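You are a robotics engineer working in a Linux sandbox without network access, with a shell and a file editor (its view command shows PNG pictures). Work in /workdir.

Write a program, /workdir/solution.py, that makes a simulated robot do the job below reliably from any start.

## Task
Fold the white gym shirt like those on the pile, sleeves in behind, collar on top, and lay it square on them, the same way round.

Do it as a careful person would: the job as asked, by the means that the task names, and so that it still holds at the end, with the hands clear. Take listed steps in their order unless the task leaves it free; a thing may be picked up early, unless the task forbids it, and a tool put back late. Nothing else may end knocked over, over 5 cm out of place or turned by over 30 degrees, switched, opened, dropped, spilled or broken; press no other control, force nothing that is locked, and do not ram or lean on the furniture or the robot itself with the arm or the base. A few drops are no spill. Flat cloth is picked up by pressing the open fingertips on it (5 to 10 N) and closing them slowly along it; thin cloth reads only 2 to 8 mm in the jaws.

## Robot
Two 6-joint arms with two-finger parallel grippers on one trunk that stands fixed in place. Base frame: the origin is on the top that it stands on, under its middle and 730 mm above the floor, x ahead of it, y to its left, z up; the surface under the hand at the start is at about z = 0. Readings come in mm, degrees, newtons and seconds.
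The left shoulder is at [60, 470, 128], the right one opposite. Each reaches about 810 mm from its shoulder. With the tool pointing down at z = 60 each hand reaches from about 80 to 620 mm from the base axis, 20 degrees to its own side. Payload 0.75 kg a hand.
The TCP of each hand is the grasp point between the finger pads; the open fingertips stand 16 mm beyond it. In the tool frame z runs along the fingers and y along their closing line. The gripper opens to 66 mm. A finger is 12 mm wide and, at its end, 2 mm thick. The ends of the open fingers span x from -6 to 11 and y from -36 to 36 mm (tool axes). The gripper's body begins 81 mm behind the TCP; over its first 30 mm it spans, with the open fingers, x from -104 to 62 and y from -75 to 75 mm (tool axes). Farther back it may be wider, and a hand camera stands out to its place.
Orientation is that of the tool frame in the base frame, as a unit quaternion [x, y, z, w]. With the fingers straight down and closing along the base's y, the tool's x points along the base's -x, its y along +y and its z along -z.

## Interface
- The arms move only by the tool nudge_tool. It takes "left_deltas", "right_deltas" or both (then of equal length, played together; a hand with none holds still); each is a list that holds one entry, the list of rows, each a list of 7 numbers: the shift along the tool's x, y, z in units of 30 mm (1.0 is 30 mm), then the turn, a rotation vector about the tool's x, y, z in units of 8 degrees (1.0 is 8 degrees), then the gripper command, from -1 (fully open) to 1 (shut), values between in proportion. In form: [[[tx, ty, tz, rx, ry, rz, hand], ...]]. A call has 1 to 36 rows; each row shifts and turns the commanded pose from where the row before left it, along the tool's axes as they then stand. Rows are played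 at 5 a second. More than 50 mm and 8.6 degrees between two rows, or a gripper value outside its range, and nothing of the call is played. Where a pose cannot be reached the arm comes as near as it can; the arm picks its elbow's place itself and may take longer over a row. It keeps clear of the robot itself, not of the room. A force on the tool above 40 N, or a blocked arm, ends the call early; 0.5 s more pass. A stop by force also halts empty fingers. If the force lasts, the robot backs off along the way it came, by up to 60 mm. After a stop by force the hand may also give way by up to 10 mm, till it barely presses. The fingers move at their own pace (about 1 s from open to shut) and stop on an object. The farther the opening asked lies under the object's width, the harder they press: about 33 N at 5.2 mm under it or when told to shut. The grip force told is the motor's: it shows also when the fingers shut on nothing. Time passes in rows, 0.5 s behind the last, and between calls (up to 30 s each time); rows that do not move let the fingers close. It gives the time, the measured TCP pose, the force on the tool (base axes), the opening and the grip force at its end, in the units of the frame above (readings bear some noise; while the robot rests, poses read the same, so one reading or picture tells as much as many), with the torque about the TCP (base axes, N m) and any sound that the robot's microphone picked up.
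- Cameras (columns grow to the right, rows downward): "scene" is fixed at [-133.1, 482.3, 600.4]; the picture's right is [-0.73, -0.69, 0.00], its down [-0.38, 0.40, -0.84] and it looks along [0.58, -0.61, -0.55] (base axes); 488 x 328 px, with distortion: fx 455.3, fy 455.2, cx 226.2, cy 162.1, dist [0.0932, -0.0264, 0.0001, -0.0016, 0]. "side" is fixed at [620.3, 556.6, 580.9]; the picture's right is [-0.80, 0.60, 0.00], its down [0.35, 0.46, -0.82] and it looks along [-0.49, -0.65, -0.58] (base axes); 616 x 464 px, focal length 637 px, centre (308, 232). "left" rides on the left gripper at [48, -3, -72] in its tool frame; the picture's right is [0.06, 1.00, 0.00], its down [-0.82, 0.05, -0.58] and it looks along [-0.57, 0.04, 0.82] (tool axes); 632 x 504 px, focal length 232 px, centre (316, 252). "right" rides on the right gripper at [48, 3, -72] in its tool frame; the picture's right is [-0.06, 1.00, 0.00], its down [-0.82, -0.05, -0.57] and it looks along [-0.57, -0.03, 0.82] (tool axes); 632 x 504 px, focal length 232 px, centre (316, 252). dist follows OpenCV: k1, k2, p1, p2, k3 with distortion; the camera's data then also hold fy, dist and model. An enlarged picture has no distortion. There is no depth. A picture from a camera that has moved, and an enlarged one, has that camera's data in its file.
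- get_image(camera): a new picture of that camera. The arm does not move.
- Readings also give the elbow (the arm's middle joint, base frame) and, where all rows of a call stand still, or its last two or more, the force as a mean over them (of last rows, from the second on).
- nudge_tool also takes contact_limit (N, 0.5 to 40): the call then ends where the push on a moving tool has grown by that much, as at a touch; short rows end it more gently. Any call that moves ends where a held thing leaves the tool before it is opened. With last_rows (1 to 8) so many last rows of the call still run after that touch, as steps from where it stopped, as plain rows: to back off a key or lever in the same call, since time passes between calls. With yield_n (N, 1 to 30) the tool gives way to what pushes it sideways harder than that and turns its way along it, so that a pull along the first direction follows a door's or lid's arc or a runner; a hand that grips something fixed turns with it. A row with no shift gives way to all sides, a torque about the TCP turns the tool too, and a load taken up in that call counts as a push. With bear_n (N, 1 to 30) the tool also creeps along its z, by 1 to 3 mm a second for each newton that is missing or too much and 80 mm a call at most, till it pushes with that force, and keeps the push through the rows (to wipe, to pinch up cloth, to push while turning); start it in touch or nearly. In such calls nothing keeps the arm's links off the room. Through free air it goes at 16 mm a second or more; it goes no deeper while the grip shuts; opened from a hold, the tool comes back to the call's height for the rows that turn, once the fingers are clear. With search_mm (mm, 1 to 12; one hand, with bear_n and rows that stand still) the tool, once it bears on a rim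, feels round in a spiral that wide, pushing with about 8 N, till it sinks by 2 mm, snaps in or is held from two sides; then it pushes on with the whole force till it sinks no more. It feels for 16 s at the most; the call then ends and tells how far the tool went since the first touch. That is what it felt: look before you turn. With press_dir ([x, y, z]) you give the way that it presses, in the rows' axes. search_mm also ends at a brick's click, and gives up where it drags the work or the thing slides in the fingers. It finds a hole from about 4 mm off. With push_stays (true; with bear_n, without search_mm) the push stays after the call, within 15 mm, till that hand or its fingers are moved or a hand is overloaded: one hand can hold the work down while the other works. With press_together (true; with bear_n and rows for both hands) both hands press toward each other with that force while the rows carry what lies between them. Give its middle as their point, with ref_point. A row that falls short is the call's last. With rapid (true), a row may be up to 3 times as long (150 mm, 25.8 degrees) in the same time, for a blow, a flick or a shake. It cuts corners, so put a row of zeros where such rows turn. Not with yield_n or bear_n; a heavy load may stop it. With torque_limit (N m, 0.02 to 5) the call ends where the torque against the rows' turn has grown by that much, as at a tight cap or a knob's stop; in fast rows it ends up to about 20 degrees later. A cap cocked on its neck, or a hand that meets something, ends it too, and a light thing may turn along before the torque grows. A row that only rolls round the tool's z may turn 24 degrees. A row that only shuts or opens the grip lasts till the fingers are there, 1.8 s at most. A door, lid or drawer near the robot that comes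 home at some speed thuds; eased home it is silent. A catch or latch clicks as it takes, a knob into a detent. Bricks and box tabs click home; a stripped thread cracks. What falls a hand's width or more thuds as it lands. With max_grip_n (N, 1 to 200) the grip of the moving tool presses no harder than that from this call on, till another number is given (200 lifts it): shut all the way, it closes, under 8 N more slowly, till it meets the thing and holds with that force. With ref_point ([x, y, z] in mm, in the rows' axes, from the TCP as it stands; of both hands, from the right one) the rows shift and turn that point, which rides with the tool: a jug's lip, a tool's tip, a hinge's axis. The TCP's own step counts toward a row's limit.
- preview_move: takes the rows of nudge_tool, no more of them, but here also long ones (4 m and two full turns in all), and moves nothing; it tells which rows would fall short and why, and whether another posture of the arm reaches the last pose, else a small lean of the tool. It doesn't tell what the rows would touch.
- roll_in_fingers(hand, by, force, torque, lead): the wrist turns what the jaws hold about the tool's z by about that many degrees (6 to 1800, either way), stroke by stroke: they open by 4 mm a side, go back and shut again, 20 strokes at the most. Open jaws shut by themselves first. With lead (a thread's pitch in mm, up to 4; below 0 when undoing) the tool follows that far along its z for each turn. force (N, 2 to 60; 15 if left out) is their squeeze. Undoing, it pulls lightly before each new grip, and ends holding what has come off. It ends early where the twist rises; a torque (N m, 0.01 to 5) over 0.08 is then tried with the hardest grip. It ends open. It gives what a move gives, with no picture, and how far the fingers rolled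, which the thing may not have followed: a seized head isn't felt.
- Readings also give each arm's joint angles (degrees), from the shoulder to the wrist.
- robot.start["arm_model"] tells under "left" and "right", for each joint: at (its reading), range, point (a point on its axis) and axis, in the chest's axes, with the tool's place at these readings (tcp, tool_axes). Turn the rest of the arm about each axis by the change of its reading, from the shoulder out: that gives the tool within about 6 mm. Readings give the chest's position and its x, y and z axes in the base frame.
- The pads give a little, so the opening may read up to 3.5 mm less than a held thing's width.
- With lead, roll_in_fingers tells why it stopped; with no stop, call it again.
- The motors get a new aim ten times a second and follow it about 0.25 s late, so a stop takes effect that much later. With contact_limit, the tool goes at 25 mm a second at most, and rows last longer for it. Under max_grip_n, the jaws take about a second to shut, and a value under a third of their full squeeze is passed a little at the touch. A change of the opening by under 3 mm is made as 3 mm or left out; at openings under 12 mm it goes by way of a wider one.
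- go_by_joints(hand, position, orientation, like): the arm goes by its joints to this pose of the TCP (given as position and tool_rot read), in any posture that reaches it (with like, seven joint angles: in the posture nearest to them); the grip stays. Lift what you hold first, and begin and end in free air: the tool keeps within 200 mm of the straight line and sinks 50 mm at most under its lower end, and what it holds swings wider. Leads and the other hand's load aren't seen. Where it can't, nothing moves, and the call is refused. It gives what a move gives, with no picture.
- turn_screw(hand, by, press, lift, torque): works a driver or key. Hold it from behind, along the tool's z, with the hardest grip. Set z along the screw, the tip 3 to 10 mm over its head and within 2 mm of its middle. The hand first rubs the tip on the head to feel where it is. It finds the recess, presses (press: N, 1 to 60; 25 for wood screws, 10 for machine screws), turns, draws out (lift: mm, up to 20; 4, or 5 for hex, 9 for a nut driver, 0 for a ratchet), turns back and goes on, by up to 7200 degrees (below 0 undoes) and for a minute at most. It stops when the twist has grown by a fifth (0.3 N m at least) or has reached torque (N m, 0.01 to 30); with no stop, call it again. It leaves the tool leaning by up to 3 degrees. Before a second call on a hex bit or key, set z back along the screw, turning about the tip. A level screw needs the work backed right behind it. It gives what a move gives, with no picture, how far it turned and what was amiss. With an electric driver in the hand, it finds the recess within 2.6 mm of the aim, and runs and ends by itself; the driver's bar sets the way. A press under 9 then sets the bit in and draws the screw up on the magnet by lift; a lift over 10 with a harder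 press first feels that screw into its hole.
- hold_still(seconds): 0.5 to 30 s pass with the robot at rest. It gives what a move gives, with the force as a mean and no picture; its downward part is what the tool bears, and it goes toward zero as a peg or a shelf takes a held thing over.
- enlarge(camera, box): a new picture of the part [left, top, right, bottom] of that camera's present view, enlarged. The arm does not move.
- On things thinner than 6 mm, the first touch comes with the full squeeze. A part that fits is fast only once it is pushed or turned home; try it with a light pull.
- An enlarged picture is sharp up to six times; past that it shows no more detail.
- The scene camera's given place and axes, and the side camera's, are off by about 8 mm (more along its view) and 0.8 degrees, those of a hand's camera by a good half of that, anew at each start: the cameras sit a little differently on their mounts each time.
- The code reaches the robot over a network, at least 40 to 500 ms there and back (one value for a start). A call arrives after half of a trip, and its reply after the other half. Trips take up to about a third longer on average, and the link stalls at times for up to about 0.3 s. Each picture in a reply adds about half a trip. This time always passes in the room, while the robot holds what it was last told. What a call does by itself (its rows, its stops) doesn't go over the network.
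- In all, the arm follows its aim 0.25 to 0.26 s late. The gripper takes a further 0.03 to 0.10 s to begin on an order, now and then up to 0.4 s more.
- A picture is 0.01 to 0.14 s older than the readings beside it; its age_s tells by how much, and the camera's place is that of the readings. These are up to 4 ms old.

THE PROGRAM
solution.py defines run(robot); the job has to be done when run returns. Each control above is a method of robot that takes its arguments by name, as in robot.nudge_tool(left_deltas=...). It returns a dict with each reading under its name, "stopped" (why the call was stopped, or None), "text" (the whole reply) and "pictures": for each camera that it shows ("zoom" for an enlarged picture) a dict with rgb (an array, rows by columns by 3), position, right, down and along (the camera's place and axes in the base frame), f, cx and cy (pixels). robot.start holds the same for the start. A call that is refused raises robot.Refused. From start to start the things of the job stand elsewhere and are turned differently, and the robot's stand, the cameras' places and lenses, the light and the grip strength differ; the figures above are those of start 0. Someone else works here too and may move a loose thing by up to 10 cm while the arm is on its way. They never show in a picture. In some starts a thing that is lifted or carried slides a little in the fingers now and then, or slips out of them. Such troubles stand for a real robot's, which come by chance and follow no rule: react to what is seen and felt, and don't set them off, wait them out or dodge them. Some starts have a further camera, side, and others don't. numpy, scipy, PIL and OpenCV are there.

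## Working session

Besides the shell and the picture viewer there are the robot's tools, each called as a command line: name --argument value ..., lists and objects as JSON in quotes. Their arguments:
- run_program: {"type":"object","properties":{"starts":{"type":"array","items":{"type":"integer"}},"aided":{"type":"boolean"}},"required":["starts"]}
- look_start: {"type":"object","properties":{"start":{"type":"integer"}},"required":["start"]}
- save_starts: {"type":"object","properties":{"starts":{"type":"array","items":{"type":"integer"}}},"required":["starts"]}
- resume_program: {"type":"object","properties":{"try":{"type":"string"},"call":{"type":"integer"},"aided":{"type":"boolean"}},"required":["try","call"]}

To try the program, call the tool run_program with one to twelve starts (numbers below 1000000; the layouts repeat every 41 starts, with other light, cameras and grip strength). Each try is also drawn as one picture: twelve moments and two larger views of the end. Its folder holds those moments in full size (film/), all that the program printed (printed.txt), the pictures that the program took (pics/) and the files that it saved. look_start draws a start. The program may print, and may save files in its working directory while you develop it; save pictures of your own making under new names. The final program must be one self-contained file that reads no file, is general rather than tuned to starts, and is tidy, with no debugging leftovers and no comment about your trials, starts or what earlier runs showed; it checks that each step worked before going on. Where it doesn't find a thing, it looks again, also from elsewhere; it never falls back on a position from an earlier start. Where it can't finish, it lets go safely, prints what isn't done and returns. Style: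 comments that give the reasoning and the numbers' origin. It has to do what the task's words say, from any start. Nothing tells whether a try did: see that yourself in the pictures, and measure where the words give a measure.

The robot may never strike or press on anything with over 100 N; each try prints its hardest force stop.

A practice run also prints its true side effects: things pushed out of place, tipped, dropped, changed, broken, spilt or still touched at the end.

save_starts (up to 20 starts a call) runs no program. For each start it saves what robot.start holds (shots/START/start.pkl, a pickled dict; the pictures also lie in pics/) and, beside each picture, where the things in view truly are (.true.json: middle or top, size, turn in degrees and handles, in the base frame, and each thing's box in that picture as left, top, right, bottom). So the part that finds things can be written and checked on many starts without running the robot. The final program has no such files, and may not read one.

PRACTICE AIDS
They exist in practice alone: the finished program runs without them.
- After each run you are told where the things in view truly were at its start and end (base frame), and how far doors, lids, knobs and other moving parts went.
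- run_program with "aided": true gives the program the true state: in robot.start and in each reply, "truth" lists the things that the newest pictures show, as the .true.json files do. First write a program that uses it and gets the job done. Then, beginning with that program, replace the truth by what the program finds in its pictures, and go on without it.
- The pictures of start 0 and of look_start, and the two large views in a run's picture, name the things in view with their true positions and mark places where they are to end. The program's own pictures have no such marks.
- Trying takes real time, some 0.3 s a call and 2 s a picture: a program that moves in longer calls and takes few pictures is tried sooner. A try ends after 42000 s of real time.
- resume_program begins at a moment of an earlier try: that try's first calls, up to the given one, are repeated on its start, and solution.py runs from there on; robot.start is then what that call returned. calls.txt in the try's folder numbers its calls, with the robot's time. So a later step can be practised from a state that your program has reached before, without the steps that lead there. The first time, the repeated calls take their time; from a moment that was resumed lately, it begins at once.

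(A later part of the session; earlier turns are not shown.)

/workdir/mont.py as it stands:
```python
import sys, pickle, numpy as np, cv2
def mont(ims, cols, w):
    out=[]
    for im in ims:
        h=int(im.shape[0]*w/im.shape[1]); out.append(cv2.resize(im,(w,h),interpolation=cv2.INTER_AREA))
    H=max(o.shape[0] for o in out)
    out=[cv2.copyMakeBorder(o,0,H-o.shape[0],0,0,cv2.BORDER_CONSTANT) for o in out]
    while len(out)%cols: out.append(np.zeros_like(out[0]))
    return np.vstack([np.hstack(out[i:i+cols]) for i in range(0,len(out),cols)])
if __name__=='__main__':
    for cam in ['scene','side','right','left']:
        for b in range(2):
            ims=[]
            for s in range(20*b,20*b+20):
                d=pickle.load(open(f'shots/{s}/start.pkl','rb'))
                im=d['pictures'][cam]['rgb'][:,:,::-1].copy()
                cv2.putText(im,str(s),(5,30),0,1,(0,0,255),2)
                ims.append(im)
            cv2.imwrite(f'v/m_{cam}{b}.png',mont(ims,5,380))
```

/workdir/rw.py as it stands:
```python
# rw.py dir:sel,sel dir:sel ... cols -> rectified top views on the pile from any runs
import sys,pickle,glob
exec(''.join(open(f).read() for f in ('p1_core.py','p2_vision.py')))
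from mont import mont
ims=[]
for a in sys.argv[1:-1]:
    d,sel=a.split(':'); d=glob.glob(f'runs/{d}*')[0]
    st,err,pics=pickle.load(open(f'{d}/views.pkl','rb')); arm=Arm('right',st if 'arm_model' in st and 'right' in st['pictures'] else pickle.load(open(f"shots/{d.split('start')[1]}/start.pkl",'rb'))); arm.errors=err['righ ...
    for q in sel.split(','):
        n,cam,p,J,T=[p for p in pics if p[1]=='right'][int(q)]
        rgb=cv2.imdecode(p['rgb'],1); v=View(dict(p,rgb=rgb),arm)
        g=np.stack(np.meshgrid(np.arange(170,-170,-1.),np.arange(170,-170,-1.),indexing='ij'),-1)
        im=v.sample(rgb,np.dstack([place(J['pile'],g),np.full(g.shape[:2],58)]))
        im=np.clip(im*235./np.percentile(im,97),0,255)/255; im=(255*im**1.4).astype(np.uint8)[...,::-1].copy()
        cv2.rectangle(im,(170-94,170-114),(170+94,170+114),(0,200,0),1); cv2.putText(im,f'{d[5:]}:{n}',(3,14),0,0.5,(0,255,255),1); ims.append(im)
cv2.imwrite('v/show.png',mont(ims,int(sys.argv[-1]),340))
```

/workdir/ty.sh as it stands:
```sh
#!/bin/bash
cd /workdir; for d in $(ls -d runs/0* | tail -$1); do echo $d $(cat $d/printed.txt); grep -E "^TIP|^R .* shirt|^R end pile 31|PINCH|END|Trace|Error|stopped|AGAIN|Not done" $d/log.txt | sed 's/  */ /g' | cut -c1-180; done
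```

resume_program --try "024_start709" --call 90 --aided true

```text
start 709: the program ran to its end; ended at 153 s after 19 calls; force stops 0; side effects: none; picture: runs/036_start709/film.png
truly, at the start (base frame, mm): white gym shirt middle [365.0, 170.0, 2.0], its own corners (two of the hem, then the upper outer ends) [[207.0, -67.0, 2.0], [89.0, 245.0, 2.0], [383.0, 447.0, 3.0], [561.0, -26.0, 3.0]], the middle of its top edge [555.0, 242.0, 2.0], 100% lying open; peg basket middle [312.0, 570.0, 35.0], turned -90.0 degrees; folded gym shirt middle [259.0, -235.0, 31.0], turned -82.0 degrees; folded gym shirt middle [273.0, -236.0, 10.0], turned -84.0 degrees
truly, at the end (base frame, mm): white gym shirt middle [256.0, -238.0, 54.0], its own corners (two of the hem, then the upper outer ends) [[343.0, -182.0, 51.0], [345.0, -272.0, 51.0], [270.0, -256.0, 47.0], [297.0, -280.0, 59.0]], the middle of its top edge [363.0, -244.0, 43.0], 28% lying open; folded gym shirt middle [259.0, -235.0, 31.0], turned -82.0 degrees; folded gym shirt middle [273.0, -236.0, 10.0], turned -84.0 degrees; peg basket middle [312.0, 570.0, 35.0], turned -90.0 degrees
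{'pin': 24, 'pinv': 3, 'path': [[('s-12', 85, 8)], [('s-30', 108, 15), ('r-30', 108, 20), ('e+100', 85, 20), ('e+40', 72, 15)], [('e-4', 62, 0)], [('e+14', 54, 0)]]}
```

resume_program --try "024_start618" --call 90 --aided true

```text
start 618: the program ran to its end; ended at 160 s after 19 calls; force stops 0; side effects: none; picture: runs/037_start618/film.png
truly, at the start (base frame, mm): white gym shirt middle [386.0, 15.0, 2.0], its own corners (two of the hem, then the upper outer ends) [[177.0, -179.0, 2.0], [136.0, 151.0, 2.0], [469.0, 279.0, 3.0], [531.0, -221.0, 3.0]], the middle of its top edge [587.0, 40.0, 2.0], 100% lying open; folded gym shirt middle [328.0, -445.0, 31.0], turned -98.0 degrees; folded gym shirt middle [337.0, -460.0, 10.0], turned -100.0 degrees; peg basket middle [312.0, 470.0, 35.0], turned -90.0 degrees
truly, at the end (base frame, mm): white gym shirt middle [322.0, -446.0, 54.0], its own corners (two of the hem, then the upper outer ends) [[412.0, -427.0, 51.0], [398.0, -499.0, 49.0], [373.0, -417.0, 49.0], [353.0, -496.0, 57.0]], the middle of its top edge [435.0, -454.0, 43.0], 27% lying open; folded gym shirt middle [328.0, -445.0, 31.0], turned -98.0 degrees; folded gym shirt middle [337.0, -460.0, 10.0], turned -100.0 degrees
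{'pin': 24, 'pinv': 3, 'path': [[('s-12', 85, 8)], [('s-30', 108, 15), ('r-30', 108, 20), ('e+100', 85, 20), ('e+40', 72, 15)], [('e-4', 62, 0)], [('e+14', 54, 0)]]}
```

```bash
cd /workdir; ./ty.sh 4 | grep -vE "pinched|leg0" | cut -c1-150; python3 rw.py 034:-1 035:-1 036:-1 037:-1 4
```

```text
runs/034_start709 {'pin': 24, 'pinv': 3, 'path': [[('s-12', 85, 8)], [('s-30', 108, 15), ('r-30', 112, 20), ('e+100', 112, 20), ('e+30', 105, 20)], [(
PINCH {'right': 3.1}
TIP [168.5 -1.5] 1.0658870561079823
TIP [159.3 -3.8] 64.97189178269377
TIP [-65.6 7.5] 109.15518958558039
R leg1 shirt c [ 7. -1.] 65.0 corners [[96, 101, 44], [-86, 86, 80], [-91, -78, 86], [100, -114, 55]] top 124.0 neck [107. -22.] 36.0
TIP [-89.7 5.8] 102.5844482406035
R leg2 shirt c [-14. -2.] 63.0 corners [[74, 102, 51], [-109, 85, 74], [-113, -80, 80], [81, -114, 58]] top 117.0 neck [ 93. -22.] 43.0
R end shirt c [-16. -2.] 55.0 corners [[73, 102, 51], [-112, 86, 61], [-121, -74, 62], [82, -113, 57]] top 90.0 neck [ 92. -22.] 43.0
R end pile 31.0 [-11. -0.] turn 0.2
END t=152 wall=274
runs/035_start618 {'pin': 24, 'pinv': 3, 'path': [[('s-12', 85, 8)], [('s-30', 108, 15), ('r-30', 112, 20), ('e+100', 112, 20), ('e+30', 105, 20)], [(
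PINCH {'right': 4.5}
TIP [174.3 3.2] 4.297641153170616
TIP [165.1 2.2] 66.1358779412343
TIP [-67. 5.1] 112.98733628938615
R leg1 shirt c [30. 1.] 65.0 corners [[-74, 79, 75], [-68, -77, 72], [135, -89, 64], [125, 100, 64]] top 125.0 neck [133. 13.] 32.0
TIP [-93.1 5.9] 102.40613638992195
R leg2 shirt c [7. 1.] 62.0 corners [[-97, 82, 67], [-91, -78, 64], [114, -88, 72], [105, 99, 68]] top 115.0 neck [122. 13.] 43.0
R end shirt c [6. 1.] 55.0 corners [[-99, 78, 54], [-93, -75, 52], [114, -93, 64], [106, 102, 66]] top 94.0 neck [121. 13.] 43.0
R end pile 31.0 [9. 3.] turn 1.1
END t=158 wall=327
runs/036_start709 {'pin': 24, 'pinv': 3, 'path': [[('s-12', 85, 8)], [('s-30', 108, 15), ('r-30', 108, 20), ('e+100', 85, 20), ('e+40', 72, 15)], [('e
PINCH {'right': 3.1}
TIP [168.8 -1.3] 1.3254682913784563
TIP [159. -4.3] 64.44353629240905
TIP [-53.6 6.6] 77.51877927567898
R leg1 shirt c [31. -3.] 56.0 corners [[123, 92, 24], [-59, 91, 65], [-68, -83, 73], [122, -114, 49]] top 92.0 neck [128. -24.] 30.0
TIP [-101.1 7. ] 67.05152236837537
R leg2 shirt c [-15. -2.] 55.0 corners [[80, 98, 53], [-107, 94, 63], [-114, -83, 71], [75, -114, 64]] top 82.0 neck [ 91. -23.] 43.0
TIP [-87. 1.7] 51.16990226332018
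R leg3 shirt c [-14. -3.] 54.0 corners [[79, 98, 53], [-108, 89, 56], [-115, -81, 67], [78, -116, 60]] top 79.0 neck [ 91. -23.] 43.0
R end shirt c [-14. -3.] 54.0 corners [[79, 98, 53], [-108, 91, 52], [-115, -82, 68], [78, -116, 60]] top 79.0 neck [ 91. -23.] 43.0
R end pile 31.0 [-11. -0.] turn 0.2
END t=153 wall=280
runs/037_start618 {'pin': 24, 'pinv': 3, 'path': [[('s-12', 85, 8)], [('s-30', 108, 15), ('r-30', 108, 20), ('e+100', 85, 20), ('e+40', 72, 15)], [('e
PINCH {'right': 4.5}
TIP [174.1 3.2] 4.415209947935182
TIP [164.5 1.9] 66.92445702377438
TIP [-55.8 4.7] 79.67182815926546
R leg1 shirt c [52. -0.] 56.0 corners [[-47, 90, 58], [-43, -85, 55], [156, -85, 60], [151, 90, 60]] top 92.0 neck [152. 8.] 22.0
TIP [-107.1 6.5] 60.87579829709904
R leg2 shirt c [2. 1.] 54.0 corners [[-99, 93, 54], [-90, -88, 53], [95, -92, 45], [99, 93, 43]] top 85.0 neck [116. 11.] 43.0
TIP [-86.1 6.3] 53.09432501972242
R leg3 shirt c [4. 1.] 54.0 corners [[-98, 88, 64], [-90, -87, 54], [109, -90, 63], [99, 99, 69]] top 78.0 neck [116. 11.] 43.0
R end shirt c [3. 1.] 54.0 corners [[-99, 90, 57], [-90, -87, 53], [109, -90, 64], [99, 99, 68]] top 78.0 neck [116. 11.] 43.0
R end pile 31.0 [9. 3.] turn 1.1
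END t=160 wall=300
```

View /workdir/v/show.png

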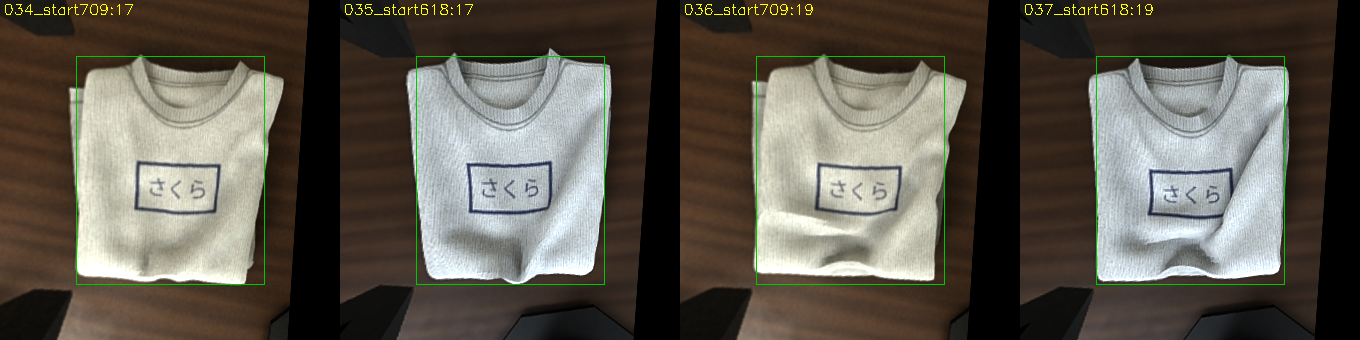

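```bash
cd /workdir; ls; wc -l p1_core.py p2_vision.py p3_plan.py p4_job.py dev.py; cat p1_core.py
```

```text
bk.py
build.py
dev.py
dl.py
e1.py
e2.py
e3.py
e4.py
e5.py
geo0.py
geo1.py
geo2.py
geo3.py
geo4.py
geo5.py
geo6.py
hz.py
lib0.py
lib1.py
lib2.py
lv.py
mk.sh
mock.py
mont.py
ob.py
old_carry.py
old_p3_run013.py
old_p3_run020.py
old_p3_run022.py
old_p4_run012.py
old_p4_run013.py
old_p4_run014.py
old_p4_run019.py
old_p4_run020.py
old_p4_run022.py
p1_core.py
p2_vision.py
p3_plan.py
p4_job.py
pics
pk.py
pk2.py
rb.py
rs.sh
runs
rv.py
rw.py
shots
show.py
sl.py
solution.py
start0
sv.py
sv2.py
t1.py
t2.py
t3.py
t4.py
t5.py
t6.py
t7.py
t8.py
t_.py
t_a.py
tl.py
tools_overview.py
tr.sh
tx.sh
ty.sh
v
variants.py
  296 p1_core.py
  329 p2_vision.py
  171 p3_plan.py
  469 p4_job.py
   71 dev.py
 1336 total
"""Fold the gym shirt like those on the pile and lay it on them.

Lengths are in mm and angles in degrees, in the base frame. A garment's own
frame has u from the middle of the hem toward the collar and v to the left of it.
"""
from itertools import product

import cv2
import numpy as np
from scipy import ndimage
from scipy.spatial.transform import Rotation

HANDS = ("left", "right")
UP = np.array([0.0, 0.0, 1.0])

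# Figures from the robot's description.
TIP = 16.0                      # the fingertips stand this far beyond the TCP
OPEN = 66.0                     # full opening of the jaws
ROW_MM, ROW_DEG = 30.0, 8.0     # units of a row
MAX_MM, MAX_DEG = 48.0, 8.3     # just under the 50 mm and 8.6 degrees allowed per row
MAX_ROWS = 36
# Points of the gripper's body in tool axes from the fingertips: the spans that are given for its
# first 30 mm (the jaws' rail along y, a bracket either way along x), the wrist behind it,
# and the rim of the camera, 15 mm from its lens.
BODY = np.array([(x, side * y, z) for x, y in ((-104, 35), (-45, 75), (45, 75), (62, 30))
                 for side in (-1, 0, 1) for z in (-97, -127)]
                + [(x, y, -216) for x in (-45, 45) for y in (-45, 45)]
                + [(62, y, -77) for y in (-18, 18)], float)

TRAVEL_Z = 110.0                # fingertips cross the table this high, over baskets and piles


class Trouble(Exception):
    """A step did not work and cannot be put right."""


    """A step did not work, but the shirt has been found anew and the step can be begun again."""


# ---------------------------------------------------------------- geometry

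def rot(axis, degrees):
    """Rotation matrix about an axis."""
    return cv2.Rodrigues(np.asarray(axis, float) * np.radians(degrees))[0]


def rot_y(degrees):
    c, s = np.cos(np.radians(degrees)), np.sin(np.radians(degrees))
    return np.array([[c, 0, s], [0, 1, 0], [-s, 0, c]])


def rot_z(degrees):
    c, s = np.cos(np.radians(degrees)), np.sin(np.radians(degrees))
    return np.array([[c, -s, 0], [s, c, 0], [0, 0, 1]])


def turn_vector(matrix):
    """Rotation vector in degrees."""
    return Rotation.from_matrix(matrix).as_rotvec(degrees=True)


def heading(degrees):
    return np.array([np.cos(np.radians(degrees)), np.sin(np.radians(degrees))])


def bearing(vector):
    return float(np.degrees(np.arctan2(vector[1], vector[0])))


def wrap(degrees):
    return (degrees + 180.0) % 360.0 - 180.0


def at_height(xy, z):
    return np.array([xy[0], xy[1], z], float)


def tool(yaw, lean=0.0):
    """Tool axes with the hand camera looking toward yaw and the fingers leaning that way.

    The jaws close across yaw, so both fingertips stand at the same height."""
    return rot_z(yaw) @ rot_y(180.0 - lean)


def tipped(axes, toward, degrees):
    """Tool axes tipped so that fingers that pointed down point toward a bearing."""
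    return rot(at_height(heading(toward - 90.0), 0), degrees) @ axes


def place(pose, points):
    """Points (u, v) of a garment lying at pose (x, y, turn), in the base frame."""
    return np.asarray(points, float) @ rot_z(pose[2])[:2, :2].T + np.asarray(pose[:2])


def unplace(pose, points):
    """Points of the base frame in the frame of a garment."""
    return (np.asarray(points, float) - np.asarray(pose[:2])) @ rot_z(pose[2])[:2, :2]


def along_outline(polygon, step):
    """Evenly spread points on a closed polygon."""
    closed = np.vstack([polygon, polygon[:1]])
    run = np.r_[0, np.cumsum(np.linalg.norm(np.diff(closed, axis=0), axis=1))]
    s = np.arange(0, run[-1], step)
    return np.c_[np.interp(s, run, closed[:, 0]), np.interp(s, run, closed[:, 1])]


# ---------------------------------------------------------------- the arms

class Arm:
    """One arm: its kinematics, its readings and their errors.

    Angles are kept as (azimuth, upper arm from upright, elbow bend, forearm roll, wrist bend,
    tool roll). A pose is (fingertip middle, tool axes)."""

    def __init__(self, name, start):
        self.name = name
        model = start["arm_model"][name]
        points = np.array(model["point"], float)
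        self.shoulder = points[1] + np.array(start["chest position"])
        self.upper = np.linalg.norm(points[3] - points[1])
        self.fore = np.linalg.norm(points[5] - points[3])
        self.hand = np.linalg.norm(np.array(model["tcp"]) - points[5]) + TIP
        # The upper arm is cranked, so its line differs from the shoulder's reading by a fixed angle.
        line = points[3] - points[1]
        crank = np.degrees(np.arcsin(np.hypot(*line[:2]) / self.upper))
        crank = crank * np.sign(line[:2] @ (points[5] - points[1])[:2]) - model["at"][1]
        ranges = np.array(model["range"], float)[[0, 1, 3, 4, 5, 6]]
        self.ranges = ranges + np.array([0, crank, -crank, 0, 0, 0])[:, None]
        self.errors = np.zeros(12)      # six joint zeros, then shift and turn of the camera's mount
        self.read(start)
        picture = start["pictures"][name]
        tip, axes = self.reading
        self.mount = (axes.T @ (picture["position"] - tip),
                      axes.T @ np.c_[picture["right"], picture["down"], picture["along"]])
        self.opening = OPEN             # what the jaws were last told

    def read(self, reply):
        axes = Rotation.from_quat(reply[self.name + "_tool_rot"]).as_matrix()
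        self.reading = (np.array(reply[self.name + "_position"]) + TIP * axes[:, 2], axes)
        self.width = reply[self.name + "_grip_width"]

    def angles(self, tip, axes):
        wrist = tip - self.hand * axes[:, 2] - self.shoulder
        a, b = self.upper, self.fore
        d = min(np.linalg.norm(wrist), a + b - 1e-6)
        slope = np.degrees(np.arctan2(np.hypot(wrist[0], wrist[1]), wrist[2]))
        upper = slope - np.degrees(np.arccos(np.clip((a * a + d * d - b * b) / (2 * a * d), -1, 1)))
        fore = slope + np.degrees(np.arccos(np.clip((b * b + d * d - a * a) / (2 * b * d), -1, 1)))
        m = (rot_z(bearing(wrist)) @ rot_y(fore)).T @ axes
        return np.array([bearing(wrist), upper, fore - upper, bearing(m[:2, 2]),
                         np.degrees(np.arccos(np.clip(m[2, 2], -1, 1))), bearing((-m[2, 0], m[2, 1]))])

    def links(self, q):
        """Elbow, wrist and pose at these angles."""
        swing = rot_z(q[0])
        fore = swing @ rot_y(q[1] + q[2])
        axes = fore @ rot_z(q[3]) @ rot_y(q[4]) @ rot_z(q[5])
        elbow = self.shoulder + self.upper * (swing @ rot_y(q[1]))[:, 2]
        wrist = elbow + self.fore * fore[:, 2]
        return elbow, wrist, (wrist + self.hand * axes[:, 2], axes)

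    def shifted(self, pose, change):
        return self.links(self.angles(*pose) + change)[2]

    @property
    def pose(self):
        """Where the fingertips truly are."""
        return self.shifted(self.reading, self.errors[:6])

    def as_read(self, step):
        """What the readings will say when the hand truly stands at a step."""
        return (*self.shifted(step[:2], -self.errors[:6]), step[2])

    def camera(self, pose, errors=None):
        """Place and axes of the hand's camera when the tool truly has this pose."""
        errors = self.errors if errors is None else errors
        tip, axes = pose
        return (tip + axes @ (self.mount[0] + errors[6:9]),
                axes @ cv2.Rodrigues(np.radians(errors[9:]))[0] @ self.mount[1])

    def slack(self, tip, axes):
        """How far, in degrees, the nearest joint is from trouble; below 0 the pose is avoided.

        An elbow within 20 degrees of straight and a wrist within 15 are trouble too: there small
        steps of the tool need large steps of the joints."""
        q = self.angles(tip, axes) - self.errors[:6]
        stretch = np.linalg.norm(tip - self.hand * axes[:, 2] - self.shoulder) - self.upper - self.fore
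        return min((q - self.ranges[:, 0]).min() - 3, (self.ranges[:, 1] - q).min() - 3,
                   q[2] - 20 - max(stretch, 0), 150 - q[2], q[4] - 15)

    def spine(self, pose):
        """Points along the forearm and the hand, for keeping the two arms apart."""
        elbow, wrist, _ = self.links(self.angles(*pose[:2]))
        return np.vstack([np.linspace(elbow, wrist, 5), np.linspace(wrist, pose[0] - 100 * pose[1][:, 2], 3)])


def between(a, b, share):
    """The step (fingertips, axes, opening) that lies a share of the way from a to b."""
    turn = cv2.Rodrigues(np.radians(turn_vector(a[1].T @ b[1])) * share)[0]
    return a[0] + (b[0] - a[0]) * share, a[1] @ turn, a[2] + (b[2] - a[2]) * share


def effort(a, b):
    """How many of the longest plain rows lie between two steps."""
    return max(np.linalg.norm(b[0] - a[0]) / MAX_MM, np.linalg.norm(turn_vector(a[1].T @ b[1])) / MAX_DEG, 1e-3)


def line(a, b, rows):
    """Evenly spaced steps from a (left out) to b."""
    return [between(a, b, k / rows) for k in range(1, rows + 1)]


def rows_of(steps):
    """The rows that lead from each step to the next, as nudge_tool takes them."""
    return [[[*map(float, a[1].T @ (b[0] - TIP * b[1][:, 2] - a[0] + TIP * a[1][:, 2]) / ROW_MM),
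              *map(float, turn_vector(a[1].T @ b[1]) / ROW_DEG), float(np.clip(1 - 2 * b[2] / OPEN, -1, 1))]
             for a, b in zip(steps, steps[1:])]]


class Rig:
    """Moves the two arms along tracks of steps (fingertips, axes, opening), in true coordinates.

    Friction stops a hand several mm short of its command. Each call counts its rows from where the
    hand is read to be, so that lag cancels in a call that goes on the way the last one ended."""

    def __init__(self, robot):
        self.robot = robot
        self.arms = {name: Arm(name, robot.start) for name in HANDS}

    def step(self, hand):
        """The step at which a hand stands."""
        return (*self.arms[hand].pose, self.arms[hand].opening)

    def play(self, tracks, **options):
        """Plays the tracks together; returns whether they ran to their end."""
        count = max(map(len, tracks.values()))
        told = {h: [(*self.arms[h].reading, self.arms[h].opening)] for h in tracks}
        for k in range(count):
            goals = {h: self.arms[h].as_read(track[min(k, len(track) - 1)]) for h, track in tracks.items()}
            rows = int(np.ceil(max(effort(told[h][-1], goals[h]) for h in tracks) / (3 if "rapid" in options else 1)))
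            for h in tracks:
                told[h] += line(told[h][-1], goals[h], rows)
        count = max(map(len, told.values())) - 1
        return all(self._call({h: steps[k:k + MAX_ROWS + 1] for h, steps in told.items()}, options)
                   for k in range(0, count, MAX_ROWS))

    def _call(self, told, options):
        reply = self.robot.nudge_tool(**{h + "_deltas": rows_of(steps) for h, steps in told.items()}, **options)
        for h, arm in self.arms.items():
            arm.read(reply)
            if h in told:
                arm.opening = told[h][-1][2]
        return not reply["stopped"] and "out of reach" not in reply["text"]

    def allows(self, hand, steps):
        """Whether a hand can go through these steps without meeting the robot's own body."""
        arm = self.arms[hand]
        rows = rows_of([(*arm.reading, arm.opening)] + [arm.as_read(step) for step in steps])
        return "fall short" not in self.robot.preview_move(**{hand + "_deltas": rows})["text"]

    def route(self, hand, start, goal, height):
        """Corners of a way to goal: up, across by the joints (which is always in reach), down."""
        arm = self.arms[hand]

        def raised(step):
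            tip = at_height(step[0], max(step[0][2], height))
            while tip[2] > step[0][2] + 5 and arm.slack(tip, step[1]) < 0:
                tip[2] -= 5
            return tip, step[1], step[2]

        a, b = raised(start), raised(goal)
        qa, qb = arm.angles(*a[:2]), arm.angles(*b[:2])
        corners = [start, a]
        for share in np.linspace(0, 1, 13)[1:]:
            tip, axes = arm.links(qa + (qb - qa) * share)[2]
            floor = a[0][2] + (b[0][2] - a[0][2]) * share
            corners.append((at_height(tip, max(tip[2], min(floor, height))), axes, goal[2]))
        return corners + [goal]

    def travel(self, goals, height=TRAVEL_Z, first=None):
        """Takes the hands to their goals through free air, after the tracks in first."""
        first = {h: (first or {}).get(h, [self.step(h)]) for h in goals}
        lead = max(map(len, first.values()))
        routes = {h: self.route(h, first[h][-1], goal, height) for h, goal in goals.items()}
        cost = {h: np.cumsum([0, *map(effort, r, r[1:])]) for h, r in routes.items()}
        rows = int(np.ceil(1.08 * max(c[-1] for c in cost.values()))) + 1
        tracks = {}
        for h, corners in routes.items():
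            marks = np.interp(np.linspace(0, cost[h][-1], rows + 1)[1:], cost[h], np.arange(len(corners)))
            index = np.minimum(marks.astype(int), len(corners) - 2)
            tracks[h] = (first[h] + first[h][-1:] * (lead - len(first[h]))
                         + [between(corners[i], corners[i + 1], m - i) for i, m in zip(index, marks)])[lead == 1:]
        return self.play(tracks)
```

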